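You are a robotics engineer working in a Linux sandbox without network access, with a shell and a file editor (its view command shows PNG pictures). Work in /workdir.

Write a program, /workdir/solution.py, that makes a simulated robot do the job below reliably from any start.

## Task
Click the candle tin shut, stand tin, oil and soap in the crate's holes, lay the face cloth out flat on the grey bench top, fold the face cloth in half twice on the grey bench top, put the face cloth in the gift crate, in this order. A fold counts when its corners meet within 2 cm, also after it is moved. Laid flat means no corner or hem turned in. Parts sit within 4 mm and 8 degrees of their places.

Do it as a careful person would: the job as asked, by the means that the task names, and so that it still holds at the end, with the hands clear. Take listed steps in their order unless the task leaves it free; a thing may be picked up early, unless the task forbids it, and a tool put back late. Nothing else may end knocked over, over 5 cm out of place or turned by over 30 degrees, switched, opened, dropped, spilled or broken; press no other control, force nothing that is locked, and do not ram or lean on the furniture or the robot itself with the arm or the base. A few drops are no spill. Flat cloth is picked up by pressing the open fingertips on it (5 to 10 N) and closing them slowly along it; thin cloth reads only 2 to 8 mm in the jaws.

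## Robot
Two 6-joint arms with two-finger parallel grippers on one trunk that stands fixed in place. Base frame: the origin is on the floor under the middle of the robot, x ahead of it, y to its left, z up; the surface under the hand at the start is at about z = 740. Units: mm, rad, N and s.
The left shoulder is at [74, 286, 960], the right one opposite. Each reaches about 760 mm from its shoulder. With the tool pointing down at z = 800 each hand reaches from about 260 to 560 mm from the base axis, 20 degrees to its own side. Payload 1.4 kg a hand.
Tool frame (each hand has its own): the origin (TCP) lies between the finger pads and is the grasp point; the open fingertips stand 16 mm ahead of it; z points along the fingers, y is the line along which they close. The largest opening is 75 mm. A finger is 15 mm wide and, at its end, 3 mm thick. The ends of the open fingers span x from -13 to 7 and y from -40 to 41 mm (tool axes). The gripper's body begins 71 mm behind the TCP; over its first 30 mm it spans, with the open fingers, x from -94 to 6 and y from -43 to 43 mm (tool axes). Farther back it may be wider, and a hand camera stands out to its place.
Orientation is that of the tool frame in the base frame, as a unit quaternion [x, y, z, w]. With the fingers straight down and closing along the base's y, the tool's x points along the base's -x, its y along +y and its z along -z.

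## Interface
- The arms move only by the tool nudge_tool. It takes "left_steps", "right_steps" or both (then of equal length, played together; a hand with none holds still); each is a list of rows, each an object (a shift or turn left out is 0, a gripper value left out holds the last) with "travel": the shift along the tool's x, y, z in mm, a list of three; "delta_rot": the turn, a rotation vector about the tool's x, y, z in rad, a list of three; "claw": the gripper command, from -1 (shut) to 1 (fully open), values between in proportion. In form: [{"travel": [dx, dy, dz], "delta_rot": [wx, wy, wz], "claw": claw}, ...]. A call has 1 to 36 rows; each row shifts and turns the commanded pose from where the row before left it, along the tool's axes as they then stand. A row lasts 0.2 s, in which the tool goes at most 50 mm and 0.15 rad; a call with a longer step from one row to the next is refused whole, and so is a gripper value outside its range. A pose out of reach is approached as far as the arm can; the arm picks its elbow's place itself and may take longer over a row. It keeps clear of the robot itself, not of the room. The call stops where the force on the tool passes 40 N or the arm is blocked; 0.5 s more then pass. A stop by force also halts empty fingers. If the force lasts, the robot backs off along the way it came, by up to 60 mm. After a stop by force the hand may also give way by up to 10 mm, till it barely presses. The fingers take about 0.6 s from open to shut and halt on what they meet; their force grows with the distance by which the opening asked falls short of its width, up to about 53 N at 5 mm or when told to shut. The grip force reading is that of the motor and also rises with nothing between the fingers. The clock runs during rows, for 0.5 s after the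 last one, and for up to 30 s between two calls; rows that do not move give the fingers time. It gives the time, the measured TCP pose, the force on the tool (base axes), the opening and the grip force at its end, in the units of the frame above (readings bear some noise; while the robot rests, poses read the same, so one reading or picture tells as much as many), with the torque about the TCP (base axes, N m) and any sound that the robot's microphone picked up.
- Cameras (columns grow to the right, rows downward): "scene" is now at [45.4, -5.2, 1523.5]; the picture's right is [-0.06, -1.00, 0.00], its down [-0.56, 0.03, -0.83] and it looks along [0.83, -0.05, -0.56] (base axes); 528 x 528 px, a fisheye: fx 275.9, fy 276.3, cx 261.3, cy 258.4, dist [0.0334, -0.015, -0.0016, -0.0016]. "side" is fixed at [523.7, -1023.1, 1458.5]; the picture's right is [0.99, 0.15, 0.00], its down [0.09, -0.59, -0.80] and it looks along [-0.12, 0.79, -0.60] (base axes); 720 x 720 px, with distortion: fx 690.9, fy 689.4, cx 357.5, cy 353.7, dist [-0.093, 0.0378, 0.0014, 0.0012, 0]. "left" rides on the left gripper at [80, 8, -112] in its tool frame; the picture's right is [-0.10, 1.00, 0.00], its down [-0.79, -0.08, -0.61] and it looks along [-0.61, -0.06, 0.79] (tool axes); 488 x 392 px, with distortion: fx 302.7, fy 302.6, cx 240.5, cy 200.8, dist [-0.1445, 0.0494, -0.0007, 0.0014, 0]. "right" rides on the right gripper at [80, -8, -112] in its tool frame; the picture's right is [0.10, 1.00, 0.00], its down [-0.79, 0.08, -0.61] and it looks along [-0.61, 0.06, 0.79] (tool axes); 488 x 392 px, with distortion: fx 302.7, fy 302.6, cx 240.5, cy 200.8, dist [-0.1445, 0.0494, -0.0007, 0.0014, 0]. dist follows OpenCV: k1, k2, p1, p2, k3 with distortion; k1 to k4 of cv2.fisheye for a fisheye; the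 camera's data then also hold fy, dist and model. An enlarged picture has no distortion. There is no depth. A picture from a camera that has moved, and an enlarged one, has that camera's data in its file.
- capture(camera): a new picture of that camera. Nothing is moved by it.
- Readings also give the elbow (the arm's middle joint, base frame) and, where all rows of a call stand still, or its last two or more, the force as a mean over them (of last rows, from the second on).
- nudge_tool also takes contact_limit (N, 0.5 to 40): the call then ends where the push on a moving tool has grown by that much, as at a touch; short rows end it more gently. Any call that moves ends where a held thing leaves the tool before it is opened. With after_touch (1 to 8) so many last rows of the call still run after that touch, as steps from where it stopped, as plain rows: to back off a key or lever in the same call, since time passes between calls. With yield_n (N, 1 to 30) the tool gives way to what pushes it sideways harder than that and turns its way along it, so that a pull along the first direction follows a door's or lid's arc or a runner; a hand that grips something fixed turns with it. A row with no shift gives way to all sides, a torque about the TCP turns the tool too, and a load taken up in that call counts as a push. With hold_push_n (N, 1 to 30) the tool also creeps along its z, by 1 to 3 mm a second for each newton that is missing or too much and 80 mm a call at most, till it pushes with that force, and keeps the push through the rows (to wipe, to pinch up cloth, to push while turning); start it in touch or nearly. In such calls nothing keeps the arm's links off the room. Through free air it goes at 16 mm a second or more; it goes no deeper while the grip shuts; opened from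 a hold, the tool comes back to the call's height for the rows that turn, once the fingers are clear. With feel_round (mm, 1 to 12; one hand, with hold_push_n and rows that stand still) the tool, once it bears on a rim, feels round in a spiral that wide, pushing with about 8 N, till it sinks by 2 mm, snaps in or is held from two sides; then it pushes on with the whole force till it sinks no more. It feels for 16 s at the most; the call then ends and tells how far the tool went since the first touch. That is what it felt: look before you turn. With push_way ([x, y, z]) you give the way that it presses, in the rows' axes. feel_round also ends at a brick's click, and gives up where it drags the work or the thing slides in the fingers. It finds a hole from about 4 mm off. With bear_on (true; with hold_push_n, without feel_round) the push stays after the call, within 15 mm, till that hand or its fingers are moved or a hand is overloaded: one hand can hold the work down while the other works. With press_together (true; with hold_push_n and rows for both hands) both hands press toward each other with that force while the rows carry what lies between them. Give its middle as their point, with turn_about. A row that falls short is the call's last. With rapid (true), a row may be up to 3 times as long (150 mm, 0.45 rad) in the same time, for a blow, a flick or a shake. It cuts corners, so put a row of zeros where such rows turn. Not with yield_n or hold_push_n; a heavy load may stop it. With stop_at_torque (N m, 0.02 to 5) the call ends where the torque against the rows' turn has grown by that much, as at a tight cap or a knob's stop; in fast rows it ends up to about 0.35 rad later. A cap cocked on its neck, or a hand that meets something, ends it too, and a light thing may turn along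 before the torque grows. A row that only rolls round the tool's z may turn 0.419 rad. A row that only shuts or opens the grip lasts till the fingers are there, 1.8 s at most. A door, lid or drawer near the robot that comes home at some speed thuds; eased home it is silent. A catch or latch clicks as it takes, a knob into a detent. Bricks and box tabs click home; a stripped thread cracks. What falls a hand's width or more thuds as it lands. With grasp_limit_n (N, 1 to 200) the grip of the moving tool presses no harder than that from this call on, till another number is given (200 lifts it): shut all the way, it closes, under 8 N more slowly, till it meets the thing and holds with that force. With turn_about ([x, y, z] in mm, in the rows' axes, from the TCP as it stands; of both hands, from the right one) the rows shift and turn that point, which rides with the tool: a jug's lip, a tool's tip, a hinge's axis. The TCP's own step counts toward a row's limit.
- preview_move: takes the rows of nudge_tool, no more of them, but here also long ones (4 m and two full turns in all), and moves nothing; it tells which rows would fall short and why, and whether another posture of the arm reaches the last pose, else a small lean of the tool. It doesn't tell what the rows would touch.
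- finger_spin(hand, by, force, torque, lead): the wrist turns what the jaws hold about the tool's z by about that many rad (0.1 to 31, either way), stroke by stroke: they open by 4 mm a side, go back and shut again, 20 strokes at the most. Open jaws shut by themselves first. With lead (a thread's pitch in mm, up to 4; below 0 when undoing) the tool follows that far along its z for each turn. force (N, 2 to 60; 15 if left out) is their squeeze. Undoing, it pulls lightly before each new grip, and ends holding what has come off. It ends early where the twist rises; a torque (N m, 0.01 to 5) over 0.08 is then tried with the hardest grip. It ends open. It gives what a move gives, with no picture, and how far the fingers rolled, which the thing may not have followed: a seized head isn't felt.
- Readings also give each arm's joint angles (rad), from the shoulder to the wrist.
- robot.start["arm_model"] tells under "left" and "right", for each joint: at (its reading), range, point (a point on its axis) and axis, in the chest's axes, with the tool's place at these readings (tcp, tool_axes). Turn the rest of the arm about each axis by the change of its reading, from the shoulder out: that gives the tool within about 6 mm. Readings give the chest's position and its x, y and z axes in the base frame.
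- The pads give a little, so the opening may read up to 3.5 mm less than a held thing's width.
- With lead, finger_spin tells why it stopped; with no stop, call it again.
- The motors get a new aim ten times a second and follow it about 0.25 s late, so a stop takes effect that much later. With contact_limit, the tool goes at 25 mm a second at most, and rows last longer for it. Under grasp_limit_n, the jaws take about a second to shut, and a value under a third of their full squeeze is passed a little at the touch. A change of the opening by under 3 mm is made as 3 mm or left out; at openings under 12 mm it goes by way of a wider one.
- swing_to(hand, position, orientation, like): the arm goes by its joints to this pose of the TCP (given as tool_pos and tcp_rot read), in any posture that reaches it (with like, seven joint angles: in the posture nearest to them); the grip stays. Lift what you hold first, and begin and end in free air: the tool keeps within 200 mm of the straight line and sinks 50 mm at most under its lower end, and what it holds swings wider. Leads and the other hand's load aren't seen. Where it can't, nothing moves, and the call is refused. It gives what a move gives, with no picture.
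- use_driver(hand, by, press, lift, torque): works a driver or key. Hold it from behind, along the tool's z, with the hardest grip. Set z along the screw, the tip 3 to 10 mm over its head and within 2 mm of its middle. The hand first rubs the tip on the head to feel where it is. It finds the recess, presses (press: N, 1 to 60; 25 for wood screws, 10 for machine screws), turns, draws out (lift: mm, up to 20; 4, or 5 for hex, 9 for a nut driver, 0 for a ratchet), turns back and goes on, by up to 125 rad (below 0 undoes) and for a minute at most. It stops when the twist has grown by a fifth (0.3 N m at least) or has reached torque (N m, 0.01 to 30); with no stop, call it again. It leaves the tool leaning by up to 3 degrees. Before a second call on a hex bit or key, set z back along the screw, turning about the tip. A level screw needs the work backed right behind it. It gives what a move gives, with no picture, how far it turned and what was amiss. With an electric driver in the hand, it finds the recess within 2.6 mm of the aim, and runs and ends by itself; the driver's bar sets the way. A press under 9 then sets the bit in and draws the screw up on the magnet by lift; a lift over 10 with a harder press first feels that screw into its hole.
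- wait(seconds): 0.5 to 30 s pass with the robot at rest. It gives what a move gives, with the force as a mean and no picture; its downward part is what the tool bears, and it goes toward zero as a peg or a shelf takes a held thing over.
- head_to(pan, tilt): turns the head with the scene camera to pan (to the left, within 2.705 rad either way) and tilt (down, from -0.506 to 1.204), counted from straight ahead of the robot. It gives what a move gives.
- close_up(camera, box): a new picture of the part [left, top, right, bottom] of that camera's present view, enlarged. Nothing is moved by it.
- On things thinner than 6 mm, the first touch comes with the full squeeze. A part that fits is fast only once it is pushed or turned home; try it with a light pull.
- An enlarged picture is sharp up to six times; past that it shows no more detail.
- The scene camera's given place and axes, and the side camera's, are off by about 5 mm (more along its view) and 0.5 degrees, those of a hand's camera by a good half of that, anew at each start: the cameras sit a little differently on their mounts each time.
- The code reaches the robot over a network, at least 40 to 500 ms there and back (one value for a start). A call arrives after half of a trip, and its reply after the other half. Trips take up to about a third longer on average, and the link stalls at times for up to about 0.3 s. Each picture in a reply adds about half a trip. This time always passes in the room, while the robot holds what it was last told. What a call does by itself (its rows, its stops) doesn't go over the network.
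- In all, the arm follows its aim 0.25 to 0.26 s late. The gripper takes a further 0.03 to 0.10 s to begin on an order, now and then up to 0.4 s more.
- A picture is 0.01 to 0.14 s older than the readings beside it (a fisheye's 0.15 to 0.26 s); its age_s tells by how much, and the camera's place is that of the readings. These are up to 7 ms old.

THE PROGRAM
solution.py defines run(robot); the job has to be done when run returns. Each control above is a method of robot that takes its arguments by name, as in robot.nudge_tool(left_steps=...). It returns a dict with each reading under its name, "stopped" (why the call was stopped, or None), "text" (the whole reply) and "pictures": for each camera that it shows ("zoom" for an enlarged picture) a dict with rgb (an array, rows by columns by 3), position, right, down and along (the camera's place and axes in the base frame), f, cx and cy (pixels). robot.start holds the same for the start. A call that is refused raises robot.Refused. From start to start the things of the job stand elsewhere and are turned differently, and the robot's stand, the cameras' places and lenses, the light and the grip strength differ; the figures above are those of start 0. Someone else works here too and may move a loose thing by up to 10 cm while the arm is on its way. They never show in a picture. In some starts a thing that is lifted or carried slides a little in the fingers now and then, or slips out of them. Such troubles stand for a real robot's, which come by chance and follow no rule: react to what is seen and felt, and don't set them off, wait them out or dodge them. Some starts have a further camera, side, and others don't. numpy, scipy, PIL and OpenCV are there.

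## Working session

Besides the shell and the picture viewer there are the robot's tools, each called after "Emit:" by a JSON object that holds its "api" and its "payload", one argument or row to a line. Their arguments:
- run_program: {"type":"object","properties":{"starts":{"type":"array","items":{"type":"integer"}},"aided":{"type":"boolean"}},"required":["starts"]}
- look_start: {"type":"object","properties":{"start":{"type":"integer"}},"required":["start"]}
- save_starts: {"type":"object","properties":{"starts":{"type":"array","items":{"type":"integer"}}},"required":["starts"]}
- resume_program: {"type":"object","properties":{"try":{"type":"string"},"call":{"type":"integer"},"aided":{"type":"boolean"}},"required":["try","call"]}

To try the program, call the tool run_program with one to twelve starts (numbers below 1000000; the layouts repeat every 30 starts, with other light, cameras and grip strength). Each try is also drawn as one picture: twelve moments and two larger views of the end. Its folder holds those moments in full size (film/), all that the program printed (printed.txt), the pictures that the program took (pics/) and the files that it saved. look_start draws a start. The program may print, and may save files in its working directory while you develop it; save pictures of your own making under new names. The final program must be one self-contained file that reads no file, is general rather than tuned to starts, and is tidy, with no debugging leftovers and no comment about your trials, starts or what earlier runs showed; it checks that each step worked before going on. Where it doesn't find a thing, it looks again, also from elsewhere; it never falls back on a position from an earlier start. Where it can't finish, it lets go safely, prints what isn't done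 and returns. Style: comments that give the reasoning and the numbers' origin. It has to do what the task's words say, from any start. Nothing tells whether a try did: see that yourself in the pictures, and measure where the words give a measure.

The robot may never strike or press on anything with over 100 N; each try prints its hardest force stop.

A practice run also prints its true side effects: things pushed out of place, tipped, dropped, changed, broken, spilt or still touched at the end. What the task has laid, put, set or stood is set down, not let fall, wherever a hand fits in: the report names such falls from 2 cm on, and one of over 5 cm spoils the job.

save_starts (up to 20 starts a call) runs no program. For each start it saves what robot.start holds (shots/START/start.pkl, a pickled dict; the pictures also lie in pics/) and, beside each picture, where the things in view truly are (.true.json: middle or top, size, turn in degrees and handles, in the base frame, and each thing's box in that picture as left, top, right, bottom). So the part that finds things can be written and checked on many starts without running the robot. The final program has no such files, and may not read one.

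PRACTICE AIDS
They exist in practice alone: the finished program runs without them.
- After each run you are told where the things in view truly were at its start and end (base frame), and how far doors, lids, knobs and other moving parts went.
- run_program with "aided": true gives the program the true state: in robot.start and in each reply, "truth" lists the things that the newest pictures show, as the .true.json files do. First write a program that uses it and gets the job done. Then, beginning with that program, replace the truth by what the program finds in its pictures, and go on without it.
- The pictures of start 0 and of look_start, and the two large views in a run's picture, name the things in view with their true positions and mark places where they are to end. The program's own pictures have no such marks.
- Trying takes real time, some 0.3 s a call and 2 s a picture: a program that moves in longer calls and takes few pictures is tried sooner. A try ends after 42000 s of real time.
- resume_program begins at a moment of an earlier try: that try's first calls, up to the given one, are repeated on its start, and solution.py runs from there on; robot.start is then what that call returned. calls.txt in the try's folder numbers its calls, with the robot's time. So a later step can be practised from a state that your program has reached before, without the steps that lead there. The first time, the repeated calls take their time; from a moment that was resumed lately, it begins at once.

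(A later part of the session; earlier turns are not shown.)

```bash
cd /workdir && cat src/45_finding.py; cat dev/s1.py; cat dev/debug.py dev/common.py
```

```text
# ------------------------------------------------- finding the small things
LYING = pose(0 * UP, turn(1, np.pi / 2))
TURNED = np.array([15, 15, 0, 0, 0, 0.3])       # how a cube of unknown turn may be off
PLACED = np.array([4, 4, 3, 0.015, 0.015, 0.03])        # how a known thing may be off for a hand's camera


def evidence_for(rig, view, thing):
    """+1 where a pixel has the thing's colour, -1 on the bare bench, 0 where it tells nothing."""
    found, per_mm = view.mask(thing.colour), view.focal[0] / (view.eye[2] - TABLE)
    if thing.colour == "copper":        # the crate's wood and the floor are of much the same colour
        crate = grown(view.silhouette(CRATE.bodies(rig.places[CRATE])), 2)
        found = np.where(crate, view.mask("dark copper"), found & view.over_bench(8))
    if thing in (OPEN_TIN, TIN, OIL):   # wax, labels and the bottle's cap
        trim = view.mask("cream") & view.over_bench(0) | view.mask("black") & (thing is OIL)
        found = found | (trim & grown(found, 25 * per_mm))
    others = [body for other, T in rig.places.items() if other is not thing and other.colour == thing.colour
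              for body in other.bodies(T)]
    return 1.0 * (found & view.over_bench(60) & ~view.silhouette(others)) - view.mask("grey")


def postures(thing, xy, tipped=False):
    """The ways in which a thing may rest with its middle over xy."""
    if tipped:
        return [standing(xy, yaw, TABLE + thing.radius) @ LYING @ pose(-thing.middle) for yaw in np.arange(16) * np.pi / 8]
    return [standing(xy, yaw) for yaw in ((0, 0.52, -0.52) if thing.square else (0,))]


def locate(rig, view, thing, guesses, reach, height=0.0):
    """The fit of a thing that rests within `reach` mm of one of the guesses, or None. Close up, its
    size also tells its height, which may seem off by `height` mm."""
    evidence = evidence_for(rig, view, thing)
    T, score = max((slide_onto(view, evidence, thing, T, reach) for T in guesses), key=lambda found: found[1])
    if score < 0.4:
        log("locate", thing.name, fmt(T), "score", score)  #D
        return None
    spread = (0, 15, 15, 0.3, 0, 0) if lean_of(T) > 0.6 else TURNED if thing.square else LEVEL
    spread = np.add(spread, height * np.r_[abs(T[2, :3]), 0, 0, 0])
    fit = fit_edges(view, thing, T, spread, rig.things(but=[thing]), evidence, 8)
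    log("locate", thing.name, fmt(fit.T), "score", score, "share", fit.share)  #D
    merit = (fit.share + score) / 2
    return fit._replace(share=merit) if fit.share > 0.27 and merit > 0.52 else None


def sightings(rig, view, thing):
    """The middles of the largest patches of a thing's colour that are no other thing's."""
    found, _ = blobs(cv2.morphologyEx(np.uint8(evidence_for(rig, view, thing) > 0), cv2.MORPH_OPEN, np.ones((2, 2))))
    spots = [(area, view.on_level(centre, TABLE + thing.height / 2)) for area, centre, _ in found[:4]]
    return [spot for area, spot in spots if area > 0.5 * (thing.radius * view.scale(spot)) ** 2]


def identify(rig, view, zoom, wanted):
    """Looks closely, by `zoom`, at each patch of the wanted things' colours and notes what it is.
    A thing counts as tipped over only if that fits clearly better."""
    for thing in wanted:
        for spot in [] if thing in rig.places else sightings(rig, view, thing):
            kinds = [kind for kind in wanted if kind.colour == thing.colour and kind not in rig.places]
            if not kinds or distance(spot, rig.things(but=[CRATE])) < 10:
                continue
            close = zoom(spot, 85)
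            fits = []
            for kind, tipped in product(kinds, (False, True)):
                if not tipped or kind in (TIN, OIL) and max([0] + [merit for merit, _, _ in fits]) < 0.75:
                    fit = locate(rig, close, kind, postures(kind, spot, tipped), 35)
                    fits += [(fit.share - 0.1 * tipped, kind, fit.T)] if fit else []
            if fits:
                _, kind, T = max(fits, key=lambda found: found[0])
                rig.places[kind] = T


def lookouts(rig, points):
    """Yields hands and poses from which the most of the points not yet seen show above the fingers."""
    rng, n, choices = np.random.default_rng(3), 1500, []
    for arm in rig.arms:
        way = rng.uniform(-1.2, 1.2, n)
        tcp = at_height(arm_base(arm.side)[:2] + rng.uniform(180, 520, (n, 1)) * heading(way), TABLE + rng.uniform(150, 280, n))
        T = pose(tcp, tool(way + rng.uniform(-1.9, 1.9, n), rng.uniform(-0.3, 0.3, n)))
        T = T[arm.slack(T) > 0.15]
        T = T[rig.room(arm, T, WIDE_OPEN, rig.other(arm).rest) > 35]
        local = apply(inv(T @ arm.mount), points)
        across, down = local[..., 0] / local[..., 2], local[..., 1] / local[..., 2]
        choices += zip([arm] * len(T), T, (abs(across) < 0.65) & (down > -0.52) & (down < 0) & (local[..., 2] > 0))
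    unseen = np.ones(len(points), bool)
    for _ in range(6):
        arm, T, seen = max(choices, key=lambda choice: (choice[2] & unseen).sum())
        if (seen & unseen).any():
            unseen &= ~seen
            yield arm, T


def still_there(rig, view, thing):
    """Whether a thing is where it was; one that the view doesn't show is taken to be."""
    T = rig.places[thing]
    corners = np.vstack(thing.bodies(T))
    if view.hidden(corners[::5], OWN_BODY + rig.things(but=[thing, CRATE])).mean() > 0.3:
        return True
    found, score = slide_onto(view, evidence_for(rig, view, thing), thing, T, 12)
    return score > 0.3 and norm((found - T)[:3, 3]) < 10


def track_crate(rig):
    """Notes where the crate now stands; what stands in its holes goes with it."""
    old = rig.places[CRATE]
    seated = [thing for thing in (TIN, OIL, SOAP) if is_seated(rig, thing)]
    kept = {thing: inv(old) @ rig.places.pop(thing) for thing in seated}
    try:
        view = rig.close_view(old[:3, 3], 230)
        evidence, contents = wood_evidence(view, 40), [s for thing, T in kept.items() for s in thing.solids(old @ T)]
        fit = fit_edges(view, CRATE, old, LEVEL, rig.things(but=[CRATE]) + contents + rig.cloth, evidence, 8)
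        if fit.share < 0.6:
            fit = find_crate(rig, near=old)[0]
        rig.places[CRATE] = standing(fit.T[:2, 3], yaw_of(fit.T))
        log("crate", fmt(fit.T), fit.share, "moved", (fit.T - old)[:2, 3])  #D
    finally:
        rig.places.update({thing: rig.places[CRATE] @ T for thing, T in kept.items()})


def seat_of(rig, thing):
    return rig.places[CRATE] @ pose(at_height(HOLES[thing.name], CRATE.FLOOR))


def is_seated(rig, thing):
    return thing.name in HOLES and thing in rig.places and norm((rig.places[thing] - seat_of(rig, thing))[:3, 3]) < 0.5


def look_round(rig, wanted):
    """Brings the places of the crate and of the wanted things up to date, since someone may have
    moved them. What the head cannot see, the hands look for. Gives the things that are not found."""
    rig.park()
    rig.note(rig.robot.wait(seconds=0.5))
    track_crate(rig)
    view = rig.overview()
    rig.cloth = Outline(view).solids()
    for thing in wanted:
        if thing in rig.places and not is_seated(rig, thing) and not still_there(rig, view, thing):
            del rig.places[thing]
    identify(rig, view, rig.close_view, wanted)
    if set(wanted) - set(rig.places):
        grid = np.stack(np.meshgrid(*[np.arange(30 - half, half - 20, 40) for half in BENCH]), -1).reshape(-1, 2)
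        points = apply(rig.bench, at_height(grid, 5))
        points = points[np.min([norm(points - arm_base(side)) for side in (1, -1)], 0) < 780]
        sight = points + np.linspace(0.03, 0.3, 20)[:, None, None] * (view.eye - points)
        behind = distance(sight, OWN_BODY + rig.things() + rig.cloth).min(0) < 30
        for arm, T in lookouts(rig, points[behind]):
            rig.travel({arm: T, rig.other(arm): rig.other(arm).rest}, WIDE_OPEN)
            identify(rig, rig.hand_view(arm), lambda spot, half: rig.hand_close_view(arm, spot, half), wanted)
            if not set(wanted) - set(rig.places):
                break
    return [thing for thing in wanted if thing not in rig.places]
def shot(rig,p,name,head=True):
    side_shot(rig,p,120,name)
    if head: show(rig.close_view(p,125),np.zeros((0,3)),'h_'+name)
def stow_trial(rig,axes,axis,offset,inset,trail,lay,press=3.,back=0.,home=(440,40),opening=75.,shots=True,lean=0.):
    C=true_corners(rig)[:,:2]; along,across=(-axes[::-1] if axis else -axes); corner=(C@axes.T).mean(0)@axes
    spot=corner+offset*along+inset*across
    start=standing(spot,bearing(trail[0]*along+trail[1]*across),TABLE+12)
    site=standing(spot+home-(corner+74*(along+across)),yaw_of(start))
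    pinch=Pinch((0,0),(0,0),tilted_along(bearing(along)-yaw_of(start)),opening)
    plan=plan_carry(rig,start,[pinch],[(0,40),(10,130)],site[None],np.zeros(1),[r for r in lay if r])
    arm,=plan.holds; log('TRIAL',axis,offset,inset,trail,lay,press,back)
    watch(rig,plan,'st',plan.start)
    rig.travel({arm:plan.down[arm][0],rig.other(arm):rig.other(arm).rest},opening)
    plan.pinch(); trace(rig,'pinched')
    if shots: shot(rig,fingertips(arm.T),'pinched')
    cuts=[plan.top]+[len(course(start,[(0,8),(0,40),(10,130)],site,[r for r in lay[:k] if r])[0]) for k,r in enumerate(lay) if not r]+[len(plan.frames)]
    for a,b in zip([0]+cuts,cuts):
        plan.follow(a,b); trace(rig,'hung' if b<cuts[-1] else 'laid')
        if shots: shot(rig,fingertips(arm.T)-25*UP,'lay')
    claws=[None]*3+[claw_for(w) for w in np.arange(arm.opening+6,80,6)]
    end=shifted(arm.T,back*site[:3,0])
    rig.play({arm:np.concatenate([[arm.T]*3,between(arm.T,end,len(claws)-3)])},claws,**(dict(hold_push_n=press,push_way=downward([arm])) if press else {}))
    trace(rig,'laid')
    if shots: shot(rig,fingertips(arm.T),'opened')
    rig.move({arm:[shifted(arm.T,30*UP),shifted(arm.T,95*UP)]},25); trace(rig,'after')
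    shot(rig,at_height(home,TABLE+10),'after',False)
    C=true_corners(rig)[:,:2]; return norm(C[:,None]-C).max()
def run(robot):
    rig=restore(robot); rig.note(rig.robot.wait(seconds=.5)); DEBUG['side']=1; DEBUG['idx']=STATE['extra']['idx']; axes=STATE['extra']['axes']
    if 'dry' in DEBUG: globals()['shot']=lambda *a:0
    for t in TRIALS:
        if stow_trial(rig,axes,**t)>30 and 'dry' not in DEBUG: break

# ---- development only
import os, pickle, time, traceback
np.set_printoptions(precision=1, suppress=True, linewidth=190)
DEBUG = {'n': 0, 'rig': None, 'show': True, 'dir': '.', 'ims': None}
def now():
    return DEBUG['rig'].time if DEBUG['rig'] is not None else 0.0
def log(*a):
    line = '%6.1f ' % now() + ' '.join('%.2f' % x if isinstance(x, (float, np.floating)) else str(x) for x in a)
    if DEBUG['rig'] is None: print(line)
    else: open('log.txt', 'a').write(line + '\n')
def save_image(im, name):
    DEBUG['n'] += 1
    if DEBUG['ims'] is not None: DEBUG['ims'].append(im); return
    os.makedirs(DEBUG['dir'] + '/dbg', exist_ok=True)
    cv2.imwrite('%s/dbg/%03d_%s.jpg' % (DEBUG['dir'], DEBUG['n'], name.replace(' ', '_')), im[..., ::-1], [cv2.IMWRITE_JPEG_QUALITY, 90])
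def show(view, points, name, note=''):
    if not DEBUG['show']: return
    im = view.rgb.astype(np.uint8).copy()
    for p in np.clip(view.pixels(points), -1e4, 1e4).reshape(-1, 2): cv2.circle(im, (int(p[0] * 8), int(p[1] * 8)), 5, (0, 255, 255), -1, cv2.LINE_AA, 3)
    cv2.putText(im, '%s %s t=%.0f' % (name, '%.2f' % note if isinstance(note, (float, np.floating)) else note, now()), (4, 14), 0, 0.45, (255, 255, 0), 1, cv2.LINE_AA)
    save_image(im, name)
def fmt(T):
    return '%s %s' % (T[:3, 3], np.degrees(tool_angles(T[:3, :3])) if T[2, 2] < 0.2 else np.degrees([yaw_of(T), lean_of(T)]))
def true_thing(T, name):
    for t in T or []:
        if t['name'].endswith(name) and 'centre' in t: return t
STATE = None
class Counted:
    def __init__(s, r): s._r = r; s.start = r.start; s.Refused = r.Refused; s.n = STATE['n'] if STATE else 0
    def __getattr__(s, k):
        f = getattr(s._r, k)
        def g(**kw):
            s.n += 1; return f(**kw)
        return g
def all_things(): return {t.name: t for t in (CRATE, LID, OPEN_TIN, TIN, OIL, SOAP)}
def checkpoint(rig, tag, **extra):
    """Call right after a call that gives readings."""
    if not hasattr(rig.robot, 'n'): return
    hp = dict(rig.head_picture); hp['rgb'] = np.zeros((1, 1, 3), np.uint8)
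    S = dict(n=rig.robot.n, arms=[dict(a.__dict__, held=a.held.name if a.held else None, lens=dict(a.lens, rgb=np.zeros((1, 1, 3), np.uint8))) for a in rig.arms], head_error=rig.head_error, bench=rig.bench,
             places={k.name: v for k, v in rig.places.items()}, cloth=rig.cloth, head_picture=hp, extra=extra, time=rig.time,
             more={k: v for k, v in rig.__dict__.items() if k in ('crate_home','tin_shut','lid_on','heard')})
    pickle.dump(S, open('state_%s.pkl' % tag, 'wb')); log('CHECKPOINT', tag, 'call', rig.robot.n)
def restore(robot):
    rig = Rig.__new__(Rig); rig.heard=''; rig.crate_home=None; S = STATE; rig.robot = robot; rig.arms = []
    for d in S['arms']:
        a = Arm.__new__(Arm); a.__dict__.update(d); a.lens = d.get('lens'); a.held = all_things().get(d['held']); rig.arms.append(a)
    for a in rig.arms:
        if a.lens: a.lens['rgb'] = np.zeros((392, 488, 3), np.uint8)
    rig.head_error, rig.bench, rig.cloth, rig.head_picture, rig.time = S['head_error'], S['bench'], S['cloth'], S['head_picture'], S['time']
    rig.head_picture['rgb'] = np.zeros((528, 528, 3), np.uint8); rig.__dict__.update(S.get('more', {}))
    rig.places = {all_things()[k]: v for k, v in S['places'].items()}; rig.truth = None; rig.start = robot.start; DEBUG['rig'] = rig
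    rig.__dict__.update(S['extra'].get('attrs', {}))
    return rig
SIDE_CAM = {}
def side_shot(rig, point, half, name='side'):
    if 'pic' not in SIDE_CAM: SIDE_CAM['pic'] = rig.picture('side')
    v = View(SIDE_CAM['pic'], camera_pose(SIDE_CAM['pic']))
    pic = rig.picture('side', v.box(np.asarray(point, float), half)); show(View(pic, camera_pose(pic)), np.zeros((0, 3)), 's_' + name)
def gauge(rig):
    if 'tc' not in DEBUG: DEBUG['tc'] = STATE['extra'].get('tc') if STATE else true_thing(rig.start.get('truth'), 'crate')
    tc = true_thing(rig.truth, 'crate') or DEBUG['tc']
    return rig.places[CRATE] @ inv(standing(tc['centre'], np.radians(tc['yaw']))) if tc else np.eye(4)
def true_corners(rig):
    t = true_thing(rig.truth, 'cloth')
    return apply(gauge(rig), t['own_corners']) if t else np.zeros((0, 3))
def ints(a): return np.round(a).astype(int).tolist()
def save_view(rig, v, name, **kw):
    save_image(v.rgb.astype(np.uint8), name)
    pickle.dump(dict(rgb=v.rgb.astype(np.uint8), focal=v.focal, centre=v.centre, radial=v.radial, tangential=v.tangential, T=v.T, bench=rig.bench, crate=rig.places[CRATE], C=true_corners(rig), arms=[a.T for a in rig.arms], openings=[a.opening for a in rig.arms], **kw), open('dbg/%03d_%s.pkl' % (DEBUG['n'], name), 'wb'))
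def watch(rig, carry, name, F, corners=None):
    log_carry(carry); C = true_corners(rig)
    if not len(C): return
    if corners is not None: DEBUG['idx'] = [int(np.argmin(norm(C[:, :2] - q))) for q in corners]
    ia, ib, ic, id_ = DEBUG['idx']; order = DEBUG['idx'] if name == 'f1' else [ic, ib, ia, id_] if DEBUG['side'] > 0 else [id_, ia, ib, ic]
    DEBUG['frame'] = (F, order, name, sorted(carry.holds, key=lambda a: -a.side), carry); trace(rig, 'before')
def trace(rig, tag):
    if 'frame' not in DEBUG or not len(true_corners(rig)): return
    F, order, name, arms, carry = DEBUG['frame']
    if name == 'st' and tag in ('hung', 'laid', 'after'): F = carry.site
    C = apply(inv(F), true_corners(rig)[order]); P = C[:, :2]
    log('  T', name, tag, [a.opening for a in arms], ints(C), [ints(apply(inv(F), fingertips(a.T))) for a in arms] if tag != 'after' else
        'RES L %s R %s' % (ints(C[0] - C[3]), ints(C[1] - C[2])) if name == 'f1' else 'RES %s SPREAD %.0f' % (ints(P[1:] - P[0]), norm(P[:, None] - P).max()))
    if name + ' ' + tag in DEBUG.get('hand', ()): save_view(rig, rig.hand_view(arms[0]), name + '_hand_' + tag, F=F, order=order)
    if name + ' ' + tag in DEBUG.get('head', ()): save_view(rig, rig.close_view(fingertips(arms[0].T), 150), name + '_head_' + tag, F=F, order=order)
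    if tag == 'after': del DEBUG['frame']
def draw_outline(o, size=390, C=(), note=''):
    half = max(norm(o.rim - o.centre).max() + 15, 130); cell = 2 * half / size
    im, grid = plan_view(o.view, o.view.rgb, o.centre, half, cell, TABLE + 3); im = np.ascontiguousarray(im[::-1, ::-1]).astype(np.uint8)
    P = lambda p: tuple(int(v) for v in (o.centre + half - np.asarray(p)[:2])[::-1] / cell)
    for p in o.rim[::2]: cv2.circle(im, P(p), 0, (0, 255, 255))
    for c in o.corners:
        if c.merit < -1.5: continue
        cv2.line(im, P(c.xy), P(c.xy + 20 * c.first), (0, 255, 0)); cv2.line(im, P(c.xy), P(c.xy + 20 * c.second), (0, 255, 0))
        q = np.clip(P(c.xy - 6 * (c.first + c.second)), (0, 10), size - 30); cv2.putText(im, '%.1f' % c.merit, tuple(map(int, q)), 0, .5, (255, 255, 255), 1, cv2.LINE_AA)
    for p in C: cv2.circle(im, P(p), 3, (0, 0, 255), -1)
    cv2.putText(im, note, (4, size - 6), 0, .55, (255, 255, 0), 1, cv2.LINE_AA)
    return im
def show_cloth(rig, o):
    C = true_corners(rig); t = true_thing(rig.truth, 'cloth') or {}
    log('CLOTH area %.2f' % (o.area / CLOTH ** 2), 'sides', o.sides.round(), 'true', t.get('lies_open'), norm(C - np.roll(C, -1, 0))[:4].round(), t.get('top_z'))
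    save_image(draw_outline(o, 390, C, 't=%.0f a=%.2f' % (now(), o.area / CLOTH ** 2)), 'cloth')
    v = o.view; pickle.dump(dict(rgb=v.rgb.astype(np.uint8), f=v.focal[0], cx=v.centre[0] + .5, cy=v.centre[1] + .5, T=v.T, bench=rig.bench, crate=rig.places[CRATE], C=C, truth=t), open('dbg/%03d_cloth.pkl' % DEBUG['n'], 'wb'))
def variant(tag):
    """A number of its own for each of several tries that run at once."""
    os.makedirs('/workdir/dev/locks', exist_ok=True)
    for k in range(1000):
        try: os.mkdir('/workdir/dev/locks/%s_%d' % (tag, k)); return k
        except FileExistsError: pass
WALL0 = time.time()
def wall(): return time.time() - WALL0
class Timeout(BaseException): pass
def budget():
    if wall() > DEBUG.get('wall', 1e9): raise Timeout()
def log_carry(c):
    if isinstance(c, Scoop): return log('scoop', c.arm.name, np.degrees(tool_angles(c.R))[:2].round().tolist(), fmt(c.start), '->', fmt(c.site), c.cost, 'back', getattr(c, 'back', None), 'slack', c.slack())
    log('carry', [(a.name, np.degrees(tool_angles(h.R))[:2].round().tolist()) for a, h in c.holds.items()], fmt(c.start), '->', fmt(c.site), c.cost, 'rows', len(c.frames))
def place_items(rig):
    G=gauge(rig)
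    for n,th in (('candle tin',OPEN_TIN),('bottle',OIL),('cube',SOAP),('lid',LID)):
        t=true_thing(rig.start['truth'],n)
        if t: rig.places[th]=G@standing(t['centre'],np.radians(t['yaw']))
def cp(rig,tag,**kw): rig.park(); rig.note(rig.robot.wait(seconds=.5)); gauge(rig); checkpoint(rig,tag,tc=DEBUG['tc'],**kw)
```

```bash
cd /workdir && cat dev/c11.py dev/r2.py dev/s1p.py dev/mock.py dev/dry.py dev/build.py; cat dev/z2.py
```

```text
def spread_of(rig):
    C=true_corners(rig)[:,:2]; return norm(C[:,None]-C).max() if len(C) else 0
def inspect(rig,o,guess,axes,level,name,**kw):
    box=cv2.boxPoints(cv2.minAreaRect(o.rim.astype(np.float32))).astype(float); i=np.argmin(norm(box-guess))
    out=unit(box[i]-box[[i-1,i-3]]); out=out[::-1] if abs(out[0]@axes[0])<.7 else out
    p=at_height(box[i]-8*out.sum(0),TABLE+level+15); arm=min(rig.arms,key=lambda a:overhead(rig,a,p,rig.other(a).rest)[1])
    view,=look_down(rig,{arm:p}); env=lying_corner(view,box[i]-4*out.sum(0),*out,level+20); top=top_corner(view,env,*out,level+22)
    C=true_corners(rig); save_view(rig,view,name,envelope=env,top=top,u=out[0],w=out[1],box=box,idx=DEBUG['idx'],level=level,**kw)
    if len(C): log('SEEN env err',out@env-(C[:,:2]@out.T).max(0),'top err',out@(top-C[np.argmax(C[:,2]),:2]))
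    return env,out
def stows(rig,o,rng,guess,axes,expected):
    level=0
    for k in range(4):
        if (spread_of(rig)>45 or o.area>.36*CLOTH**2) and 'dry' not in DEBUG: return
        env,out=inspect(rig,o,guess,axes,level,'q_down',expected=expected if k==0 else None)
        if level or k==3 or spread_of(rig)>36 and 'dry' not in DEBUG: return
        budget()
        v=int(rng.integers(1000)) if 'dry' in DEBUG else variant('c11s')
        P=dict(axis=v%2,inset=(35.,72.)[v//2%2],press=(3.,0)[v//4%2],offset=(56.,56.,68.)[v%3]); plan=None
        along,across=(-out[::-1] if P['axis'] else -out)
        if k==2 or wall()>DEBUG['bay']:
            plan=plan_stow(rig,env,along,across,np.array([rig.places[CRATE]@pose(BAY,turn(2,j*QUARTER)) for j in range(4)]),P['offset'],P['inset']); level=5*bool(plan)
        if plan is None:
            sites=free_sites(rig,[(-95,-95),(95,-95),(95,95),(-95,95)],[(-110,0),(110,0)],3000)
            sites=sites[np.argsort(norm(sites[:,:2,3]-(420,0))/100+abs(wrap(yaw_of(sites)-bearing(along),QUARTER)))[:6]]
            plan=plan_stow(rig,env,along,across,np.concatenate([sites@pose((0,0,0),turn(2,j*QUARTER)) for j in range(4)]),P['offset'],P['inset'])
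        if plan is None: return log('no stow')
        arm,=plan.holds; log('VAR3',P,'bay',level,'along',round(np.degrees(wrap(bearing(along)-yaw_of(plan.start)))))
        def hung():
            save_view(rig,rig.close_view(fingertips(arm.T)-50*UP,140),'st_hung')
            if 'side' in rig.start.get('pictures',{}): side_shot(rig,fingertips(arm.T)-50*UP,150)
            return {arm:np.zeros(2)}
        def let_go(*a):
            if a: save_view(rig,rig.close_view(fingertips(arm.T),140),'st_laid')
            if a and P['press']:
                rig.still([arm],[None]*4+[claw_for(w) for w in np.arange(arm.opening+6,80,6)],hold_push_n=P['press'],push_way=downward([arm])); trace(rig,'opened')
            Carry.let_go(plan,*a)
        plan.let_go=let_go; watch(rig,plan,'st',plan.start)
        plan.run(((0,0,0),WIDE_OPEN if P['press'] else 60.),hung)
        M=plan.site@inv(plan.start); guess=apply(M,at_height(env,TABLE))[:2]; axes=out@M[:2,:2].T
        o=look_at_cloth(rig,4,TABLE+level); trace(rig,'after')
def cycle(rig,o,rng,n):
    DEBUG['side']=1
    corners=fold_once(rig,o); o=look_at_cloth(rig,2); C=true_corners(rig); ia,ib,ic,id_=DEBUG['idx']; C=C[[ic,ib,ia,id_],:2]
    log('SEEN1',ints(corners-C)); trace(rig,'after'); cp(rig,'half%d'%n,idx=DEBUG['idx'],corners=corners); budget()
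    if max(norm(C[0]-C[1]),norm(C[2]-C[3]))>30 and 'dry' not in DEBUG: return
    if abs(corners-C).max()>9: corners=C; log('USING TRUTH')
    log('VAR2'); expected,axes=fold_again(rig,o,corners); o=look_at_cloth(rig,4); log('EXPECTED2',ints((expected-true_corners(rig)[[ic,ib,ia,id_],:2])@axes.T)); trace(rig,'after'); cp(rig,'quarter%d'%n,idx=DEBUG['idx'],expected=expected,axes=axes)
    stows(rig,o,rng,expected.mean(0),axes,expected)
def run(robot):
    DEBUG['wall']=4600; DEBUG['bay']=3500
    if STATE: rig=restore(robot); rig.note(rig.robot.wait(seconds=.5)); rng=np.random.default_rng(0)
    else: rig=Rig(robot); survey(rig); place_items(rig); cp(rig,'cal'); rng=np.random.default_rng(variant('c10'))
    for n in range(5):
        o=lay_flat(rig,rng); cp(rig,'flat%d'%n); budget()
        try: cycle(rig,o,rng,n)
        except Exception: log(traceback.format_exc()); DEBUG.pop('frame',0)
        if 'dry' in DEBUG: break
_put_in=put_in
def put_in(rig,arm,base,target,mouth):
    if base is CRATE and wall()<DEBUG['reps']:
        rng=np.random.default_rng(int(rig.time))
        for k in range(3):
            DEBUG.update(once=True,way=k%2,miss=at_height((0,2.,2.)[k]*heading(rng.uniform(0,7)),0)); log('TRIAL',k,DEBUG['miss'])
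            log('RESULT',arm.held.name,k,_put_in(rig,arm,base,target,mouth) is not None); DEBUG['again']=True
        for k in ('once','way','miss'): del DEBUG[k]
    try: return _put_in(rig,arm,base,target,mouth)
    finally: DEBUG['again']=False
def run(robot):
    DEBUG['wall']=1500; DEBUG['reps']=1150
    rig=Rig(robot); survey(rig); rng=np.random.default_rng(0)
    look_round(rig,loose_things(rig)); cp(rig,'cal')
    fill_crate(rig,rng); cp(rig,'filled'); restore_crate(rig); print('done',rig.time,wall())
OPEN=[(95,140),(95,100),(85,75),None,(55,50),(25,32),(0,20)]
ZIG=[(70,140),(70,95),(58,72),(25,50),None,(-22,42),(-16,30),(0,20)]
TRIALS=[dict(axis=0,offset=95,inset=62,trail=(-1,0),lay=OPEN),dict(axis=1,offset=95,inset=62,trail=(-1,0),lay=OPEN)]
__name__='x'
exec(open('/workdir/dev/layouts.py').read())
def mock_rig(s,items=False):
    S=pickle.load(open(f'/workdir/shots/{s}/start.pkl','rb'))
    class R: start=S
    rig=Rig(R); DEBUG['rig']=None; l=layout(s); rig.bench=l['bench']
    rig.places={k:v for k,v in l.items() if isinstance(k,Thing) and (items or k is CRATE)}
    if not items:
        for th in (TIN,OIL,SOAP): rig.places[th]=l[CRATE]@pose([*HOLES[th.name],5])
    for a in rig.arms: a.read=a.rest
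    return rig,l
# dry run of solution.py with a kinematic robot: dry.py RUN_DIR CLOTH_PKL_INDEX ; pictures are stubs
import sys,os,glob,pickle,numpy as np
os.makedirs('/tmp/dry',exist_ok=True); os.chdir('/tmp/dry'); open('log.txt','w')
G={'__name__':'x'}; exec(open('/workdir/solution.py').read(),G); globals().update(G)
run_dir='/workdir/runs/'+sys.argv[1]; PS=[pickle.load(open(sorted(glob.glob(run_dir+'/dbg/*cloth.pkl'))[int(k)],'rb')) for k in sys.argv[2].split(',')]; P=PS[0]; DEBUG['dry']=1
S0=pickle.load(open('/workdir/shots/0/start.pkl','rb'))
for a in STATE['arms']: a['lens']=a.get('lens') or S0['pictures'][a['name']]
class Refused(Exception): pass
class Robot:
    Refused=Refused
    def __init__(s):
        s.T={a['name']:a['read'].copy() for a in STATE['arms']}; s.w={n:75. for n in s.T}; s.t=STATE['time']; s.start=s.reply()
    def reply(s):
        r=dict(time_s=s.t,stopped=None,text='',truth=[P['truth']] if P['truth'] else [])
        for n,T in s.T.items(): r.update({n+'_tool_pos':T[:3,3].tolist(),n+'_tcp_rot':Rotation.from_matrix(T[:3,:3]).as_quat().tolist(),n+'_grip_width':s.w[n],n+'_force':[0,0,0],n+'_finger_force':0})
        return r
    def wait(s,seconds): s.t+=seconds; return s.reply()
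    def nudge_tool(s,**kw):
        L=[len(kw[n+'_steps']) for n in s.T if n+'_steps' in kw]; assert len(set(L))==1 and 1<=L[0]<=36,L
        for n in s.T:
            for r in kw.get(n+'_steps',[]):
                d,w=np.array(r.get('travel',(0,0,0)),float),np.array(r.get('delta_rot',(0,0,0)),float)
                assert norm(d)<=50 and norm(w)<=.15,('row',d,w); s.T[n]=s.T[n]@pose(d,rotmat(w))
                if 'claw' in r: assert -1<=r['claw']<=1; s.w[n]=max((r['claw']+1)*37.5,8)
                q=inverse(1 if n=='left' else -1,s.T[n]); sl=np.minimum(q-JOINT_RANGE[:,0],JOINT_RANGE[:,1]-q).min()
                if sl<-.02: print('  out of reach',n,s.T[n][:3,3],round(sl,2))
        s.t+=L[0]*.2+.9; return s.reply()
view=View(dict(rgb=P['rgb'],f=P['f'],cx=P['cx'],cy=P['cy']),P['T'],P['bench'])
G['Rig'].hand_close_view=lambda s,a,p,h:view; G['Rig'].overview=lambda s:view; G['Rig'].close_view=lambda s,p,h:view; G['Rig'].hand_view=lambda s,a,box=None:view; G['side_shot']=lambda *a:0
look0=look_at_cloth
def look(*a,**k):
    global P,view
    P=PS.pop(0) if PS else P; view=View(dict(rgb=P['rgb'],f=P['f'],cx=P['cx'],cy=P['cy']),P['T'],P['bench']); return look0(*a,**k)
G['look_at_cloth']=look
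G['run'](Robot()); print(open('log.txt').read())
import sys,glob,re
final='--final' in sys.argv
src=''.join(open(f).read() for f in sorted(glob.glob('/workdir/src/*.py')))
if final:
    src=''.join(l for l in src.splitlines(True) if not l.rstrip().endswith('#D'))
else:
    src+='\n'+open('/workdir/dev/debug.py').read()
    for f in sys.argv[1:]:
        if f.endswith('.pkl'): src+='\nSTATE=pickle.loads(%r)\n'%open(f,'rb').read()
        elif not f.startswith('--'): src+='\n'+open(f).read()
if not final and '\ndef run(' in src:
    src+='''
_run = run
def run(robot):
    try: _run(Counted(robot))
    except Timeout: log("TIMEOUT")
    except Exception:
        log(traceback.format_exc()); print('CRASH', ' | '.join(l.strip() for l in traceback.format_exc().splitlines()[-7:] if '~~' not in l and '^^' not in l))
'''
out='/workdir/dev/sol.py' if '--lib' in sys.argv else '/workdir/solution.py'
open(out,'w').write(src.rstrip()+'\n'); compile(src,out,'exec'); print(out,len(src.splitlines()),'lines')
import sys; sys.path.insert(0,'/workdir/dev')
exec(open('/workdir/dev/mock.py').read())
from util import mont
def draw(rig,extra=(),note=''):
    im=np.full((300,390,3),255,np.uint8); P=lambda p:np.int32(np.c_[195-np.asarray(p)[:,1]/4.2,250-np.asarray(p)[:,0]/4.2])
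    poly=lambda p,c:cv2.polylines(im,[P(p)],True,c,1,cv2.LINE_AA)
    poly(apply(rig.bench,rectangle(*BENCH,0)),(0,0,0))
    for s in (1,-1):
        for r in (490,630): poly(ring(r,0,arm_base(s)[:2]),(200,200,200))
    for x,y,yaw,a,b,*_ in rig.cloth: poly((x,y)+rectangle(a,b,0)[:,:2]@turn(2,yaw)[:2,:2].T,(255,120,120))
    for x,y,yaw,a,b,*_ in OWN_BODY: poly((x,y)+rectangle(a,b,0)[:,:2]@turn(2,yaw)[:2,:2].T,(90,90,90))
    for l in CRATE.lines: poly(apply(rig.places[CRATE],l),(160,110,0))
    for p,c in extra: poly(p,c)
    cv2.putText(im,note,(4,16),0,.55,(0,0,0)); return im
if 'z2' in sys.argv[0]:
  log=lambda *a:0; ims=[]
  for s in map(int,sys.argv[1:]):
    rig,l=mock_rig(s,False)
    try: sites,costs=flat_sites(rig); ex=[(apply(sites[0],at_height(SQUARE,0)),(0,0,255))]
    except Trouble: ex=[];costs=[99]
    ims.append(draw(rig,ex,'%d %.1f'%(s,costs[0])))
  mont(ims,'/workdir/dev/m1.png',4,390)
```

```bash
cd /workdir; cat dev/mc.py; cat dev/old_folds.py | head -120
```

```text
import numpy as np
r=np.random.default_rng(0); n=200000
def P(se,su,sw,gate=99,stow=0,inner=9.6,sR=3):
    c=r.normal(0,se*.7,n); eR=c+r.normal(0,se*.7,n); eL=c+r.normal(0,se*.7,n)
    ok=(abs(eR+r.normal(0,3,n))<gate)&(abs(eL+r.normal(0,3,n))<gate)
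    a=np.c_[r.normal(sR,3.7,n),eR]; b=np.c_[r.normal(inner,4.5,n),eL+r.normal(0,3,n)]
    p=np.c_[r.normal(0,su,n),r.normal(0,sw,n)]
    C=np.stack([-a/2,a/2,p+b/2,p-b/2],1)
    s=lambda C:np.linalg.norm(C[:,:,None]-C[:,None],axis=-1).max((1,2))
    s1=s(C); s2=s(C+r.normal(0,stow,C.shape))
    return '%.2f bench %.2f both %.2f'%(ok.mean(),(s1[ok]<20).mean(),((s1<20)&(s2<20))[ok].mean())
for se in (6,4):
  for su,sw in ((7,5),(6,4.5),(3.5,3)):
    for gate in (99,11):
        print(se,su,sw,gate,P(se,su,sw,gate,3),'|',P(se,su,sw,gate,3,6,6))
# -------------------------------------------------------- folding the cloth
# Lifted along its middle, the cloth hangs in two equal halves; drawn down, it lies folded.

def middle_of(edge):
    return edge[np.argmin(abs(norm(edge - edge[0]) - norm(edge - edge[-1])))]


def facing(side):
    return [(tool(-side * QUARTER, FACING), 0.0)]


def fold_lay(level, over):
    """The way down. The fingers lean over at its end, as the fold does that they hold."""
    return [(190, 175), (185, 145), (150, 105, 0, 0.3 * over), (100, 50 + level, 0, 0.7 * over),
            (50, 18 + level, 0, over), (0, level, 0, over)]


def plan_first_fold(rig, outline, over=0.4):
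    sites = free_sites(rig, [(-20, -150), (150, -150), (150, 150), (-20, 150)], [(200, -150), (200, 150)], 2000)
    middles = [sites @ pose([66, 0, 0], turn(2, yaw)) for yaw in (QUARTER, -QUARTER)]
    costs = np.min([3 * pair_costs(rig, F, 46, facing) + np.where(F[:, 0, 0] > 0.8, 1 - F[:, 0, 0], np.inf) for F in middles], 0)
    costs += norm(middles[0][:, :2, 3] - (410, 0)) / 300
    best, plans = np.argsort(costs)[:300], []
    for k in range(4):
        P, Q = middle_of(outline.edges[k]), middle_of(outline.edges[k - 2])
        half = norm(P - Q) / 2 - 16
        pinches = [Pinch((0, y * half), (0, y * half), closing_along(0), 38.0) for y in (1, -1)]
        plans.append(plan_carry(rig, standing((P + Q) / 2, bearing(P - Q) - QUARTER), pinches, [(0, 60), (0, 175)],
                                sites[best], costs[best], fold_lay(15, over)))
    return cheapest(plans)


def plan_second_fold(rig, outline, open_way, over=0.4, opening=56.0):
    k = np.argmax([(middle_of(edge) - outline.centre) @ open_way for edge in outline.edges])
    P, Q = middle_of(outline.edges[k]), middle_of(outline.edges[k - 2])
    P, Q = P + 20 * unit(Q - P), Q + 30 * unit(P - Q)       # the first fold is stiff, so farther from that
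    half, start = norm(P - Q) / 2, standing((P + Q) / 2, wrap(bearing(P - Q) - QUARTER, np.pi))
    sites = free_sites(rig, [(-20, -85), (155, -85), (155, 85), (-20, 85)], [(200, -85), (200, 85)], 4000)
    sites = sites[sites[:, 0, 0] > 0.8]
    sites = np.concatenate([sites, sites @ pose([135, 0, 0], turn(2, np.pi))])
    costs = norm(apply(sites, [(70, 0, 0)])[:, 0, :2] - (420, 0)) / 200 + 1 - abs(sites[:, 0, 0])
    best = np.argsort(costs)[:300]
    pinches = [Pinch((0, y * half), (0, y * half), facing(y), opening) for y in (1, -1)]
    return cheapest(plan_carry(rig, start @ pose(0 * UP, turn(2, yaw)), pinches, [(0, 60), (0, 175)],
                               sites[best], costs[best], fold_lay(22, over)) for yaw in (0, np.pi))
```

```bash
cd /workdir && cat dev/c9.py; cat dev/y6.py dev/z1.py dev/t7.py; cat dev/layouts.py; cat dev/ed.py; cat dev/lg.sh
```

```text
def cycle(rig,o,rng,n):
    a,b,c,d=near_first(o); ml,mr=(a+d)/2,(b+c)/2; pl={s:plan_second_fold(rig,np.array([d,ml,c,mr] if s>0 else [c,mr,d,ml]),short=70.) for s in (1,-1)}
    side=min(pl,key=lambda s:pl[s].cost if pl[s] else 99)
    o,way,idx=fold1(rig,o,aside=-8.*side,short=52.); cp(rig,'half%d'%n,way=way,idx=idx,side=side)
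    o,order,axes=fold2(rig,o,way,idx,side,short=70.,inside=float(rng.choice([50,70]))); cp(rig,'quarter%d'%n,order=order,axes=axes)
    for rep in range(2):
        budget(); C=true_corners(rig)[order][:,:2]
        if norm(C[:,None]-C).max()>45: break
        o,axes=relay(rig,o,order,axes,inside=float(rng.choice([4,14])),opening=float(rng.choice([52,64])))
def run(robot):
    DEBUG['wall']=2700
    rig=Rig(robot); survey(rig); place_items(rig); cp(rig,'cal'); rng=np.random.default_rng(variant('c9'))
    for n in range(4):
        o=lay_flat(rig,rng); cp(rig,'flat%d'%n); DEBUG['wall']=3300
        try: cycle(rig,o,rng,n)
        except Exception: log(traceback.format_exc())
        DEBUG['wall']=2700
import re,ast,glob,sys,numpy as np
np.set_printoptions(precision=0,suppress=True,linewidth=200)
def blocks(run,name):
    out=[]
    for r in sorted(glob.glob('/workdir/runs/%s_start*'%run)):
        var=None
        for l in open(r+'/log.txt'):
            if 'VAR' in l: var=l[7:].strip()
            m=re.match(r'\s*(\S+)\s+T %s (\w+) (\[.*?\]) (\[\[.*?\]\]) ?(\[\[.*?\]\])?'%name,l)
            if m:
                if m[2]=='before': out.append({'run':r.split('start')[1],'var':var,'t':m[1]})
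                out[-1][m[2]]=[np.array(ast.literal_eval(x),float) if x else None for x in m.groups()[2:]]
            if ' within ' in l and out: out[-1]['within']=float(l.split()[2])
    return out
if __name__=='__main__':
  for b in blocks(sys.argv[1],'f2'):
    if 'taut' not in b or 'after' not in b: continue
    B,T,L,A=[b[k][1][:,:2] for k in ('before','taut','laid','after')]; tips=b['laid'][2][0]; tt=b['taut'][2][0]
    print(b['run'],b['var'][-5:-1],'w',b['taut'][0],'within %.0f'%b['within'],'shove',T[0]-B[0],'later',A[0]-T[0],'L4-tips taut',T[3]-tt[:2],'after',A[3]-tips[:2],'L4-env',A[3]-A[:2].max(0),'L3-L4',B[2]-B[3],A[2]-A[3],'L2-L1',B[1]-B[0],A[1]-A[0])
import sys,glob; exec(open('/workdir/dev/y1.py').read().split('if __name__')[0])
from util import mont
ims=[]
for f in sorted(glob.glob('/workdir/runs/%s_*/dbg/*q_down.pkl'%sys.argv[1])):
    P,v=load(f); C=P['C']; out=np.array([P['u'],P['w']]); env,top=P['envelope'],P['top']
    if not len(C): continue
    C=C[np.argsort(C[:,2])]
    c=v.pixels(at_height(env-15*out.sum(0),TABLE+15)); s=v.scale(at_height(env,TABLE+15)); k=300/(110*s)
    M=np.array([[k,0,150-k*c[0]],[0,k,150-k*c[1]]]); im=cv2.warpAffine(P['rgb'],M,(300,300))
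    for p,col in zip(list(C)+[at_height(env,TABLE+10),at_height(top,TABLE+22)],[(0,0,255),(0,255,0),(255,255,0),(255,255,255),(0,255,255),(0,0,0)]):
        cv2.circle(im,tuple(int(x) for x in M@np.r_[v.pixels(p),1]),3,col,1)
    cv2.putText(im,'%s sp %.0f'%(f.split('start')[1][:2],norm(C[:,None,:2]-C[:,:2]).max()),(3,14),0,.5,(255,255,255))
    ims.append(im); print(f.split('start')[1][:10],'env err',out@env-(C[:,:2]@out.T).max(0),'top err',out@(top-C[3,:2]),'env-top',out@(env-top),'true',(C[:,:2]@out.T).max(0)-out@C[3,:2],'eye',out@(v.eye[:2]-env),round(v.eye[2]-TABLE))
mont(ims,'/workdir/dev/m1.png',6,260)
exec(open('/workdir/dev/mock.py').read())
log=lambda *a:0
for s in range(30):
    out=[]
    for items in (True,False):
        rig,l=mock_rig(s,items)
        try:
            sites,costs=flat_sites(rig); out.append('%s %.1f'%(apply(sites[0],(135,0,0))[:2].round(),costs[0]))
        except Trouble: out.append('none')
    print(s,out,'crate',fmt(rig.places[CRATE]),'bay',apply(rig.places[CRATE],BAY)[:2].round(),'edge %.0f'%apply(rig.bench,(-265,0,0))[0])
exec(open('/workdir/dev/sol.py').read())
import json,glob
def truth_of(s):
    T={}
    for f in sorted(glob.glob(f'/workdir/shots/{s}/pics/*.true.json')):
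        d=json.load(open(f)); d=d['things'] if isinstance(d,dict) else d
        for t in d: T[t['name']+('_top' if 'top' in t else '')]=t
    return T
def layout(s):
    T=truth_of(s); out={}
    b=T.get('grey bench top_top') or {3:dict(top=[473,0,740],yaw=-90),24:dict(top=[441,158,740],yaw=-45)}[s%30]; out['bench']=standing(b['top'],np.radians(b['yaw']+90))
    for k,th in (('gift crate',CRATE),('copper candle tin',OPEN_TIN),('bath oil bottle',OIL),('soap cube',SOAP),('copper tin lid',LID)):
        if k in T: out[th]=standing(T[k]['centre'],np.radians(T[k]['yaw']))
    out['cloth']=T['face cloth']; return out
def px(p): p=np.asarray(p)[...,:2]; return np.int32(np.stack([155-p[...,1]/5.2,215-p[...,0]/5.2],-1)*8)
def draw(l,s):
    im=np.full((235,310,3),255,np.uint8)
    def poly(P,c,fill=False):
        (cv2.fillPoly(im,[px(P)],c,cv2.LINE_AA,3) if fill else cv2.polylines(im,[px(P)],True,c,1,cv2.LINE_AA,3))
    poly(apply(l['bench'],rectangle(*BENCH,0)),(215,215,215),True); poly(rectangle(113,402,0,(48,0)),(0,0,0))
    for sd in (1,-1): poly(ring(636,0,(60,300*sd)),(150,150,255)); poly(ring(490,0,(60,300*sd)),(200,200,255))
    for line in CRATE.lines: poly(apply(l[CRATE],line),(40,90,140))
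    for th,c in ((OPEN_TIN,(0,60,200)),(LID,(0,150,255)),(OIL,(255,0,0)),(SOAP,(0,170,0))):
        if th in l: poly(ring(th.radius,0,l[th][:2,3]),c,True)
    C=np.array(l['cloth']['own_corners']); poly(ring(80,0,l['cloth']['centre'][:2]),(180,100,255)); poly(np.array([C[2],l['cloth']['centre']]),(180,0,255))
    cv2.putText(im,str(s),(3,16),0,.6,(0,0,0),1); return im,poly
if __name__=='__main__':
    ims=[draw(layout(s),s)[0] for s in range(30)]
    cv2.imwrite('/workdir/dev/m1.png',np.vstack([np.hstack(ims[i:i+5]) for i in range(0,30,5)]))
def sub(f,a,b,n=1):
    f='/workdir/'+f; s=open(f).read(); assert s.count(a)>=1,(f,a); open(f,'w').write(s.replace(a,b) if n==0 else s.replace(a,b,n))
def cut(f,a,b,new):
    """replace from the start of a up to the start of b (None: the end)"""
    f='/workdir/'+f; s=open(f).read(); i=s.index(a); j=len(s) if b is None else s.index(b,i+1); open(f,'w').write(s[:i]+new+s[j:])
# lg.sh RUN [extra grep -v pattern]: the log after the first checkpoint
for d in /workdir/runs/$1_start*; do echo "== $d $(head -c 300 $d/printed.txt)"; awk '/CHECKPOINT/{f=1} f' $d/log.txt | grep -v "stop: stopped in row . (.* hand): the force on the tool changed\| crate \[${2:+\|$2}" | cut -c1-${W:-170}; done
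```

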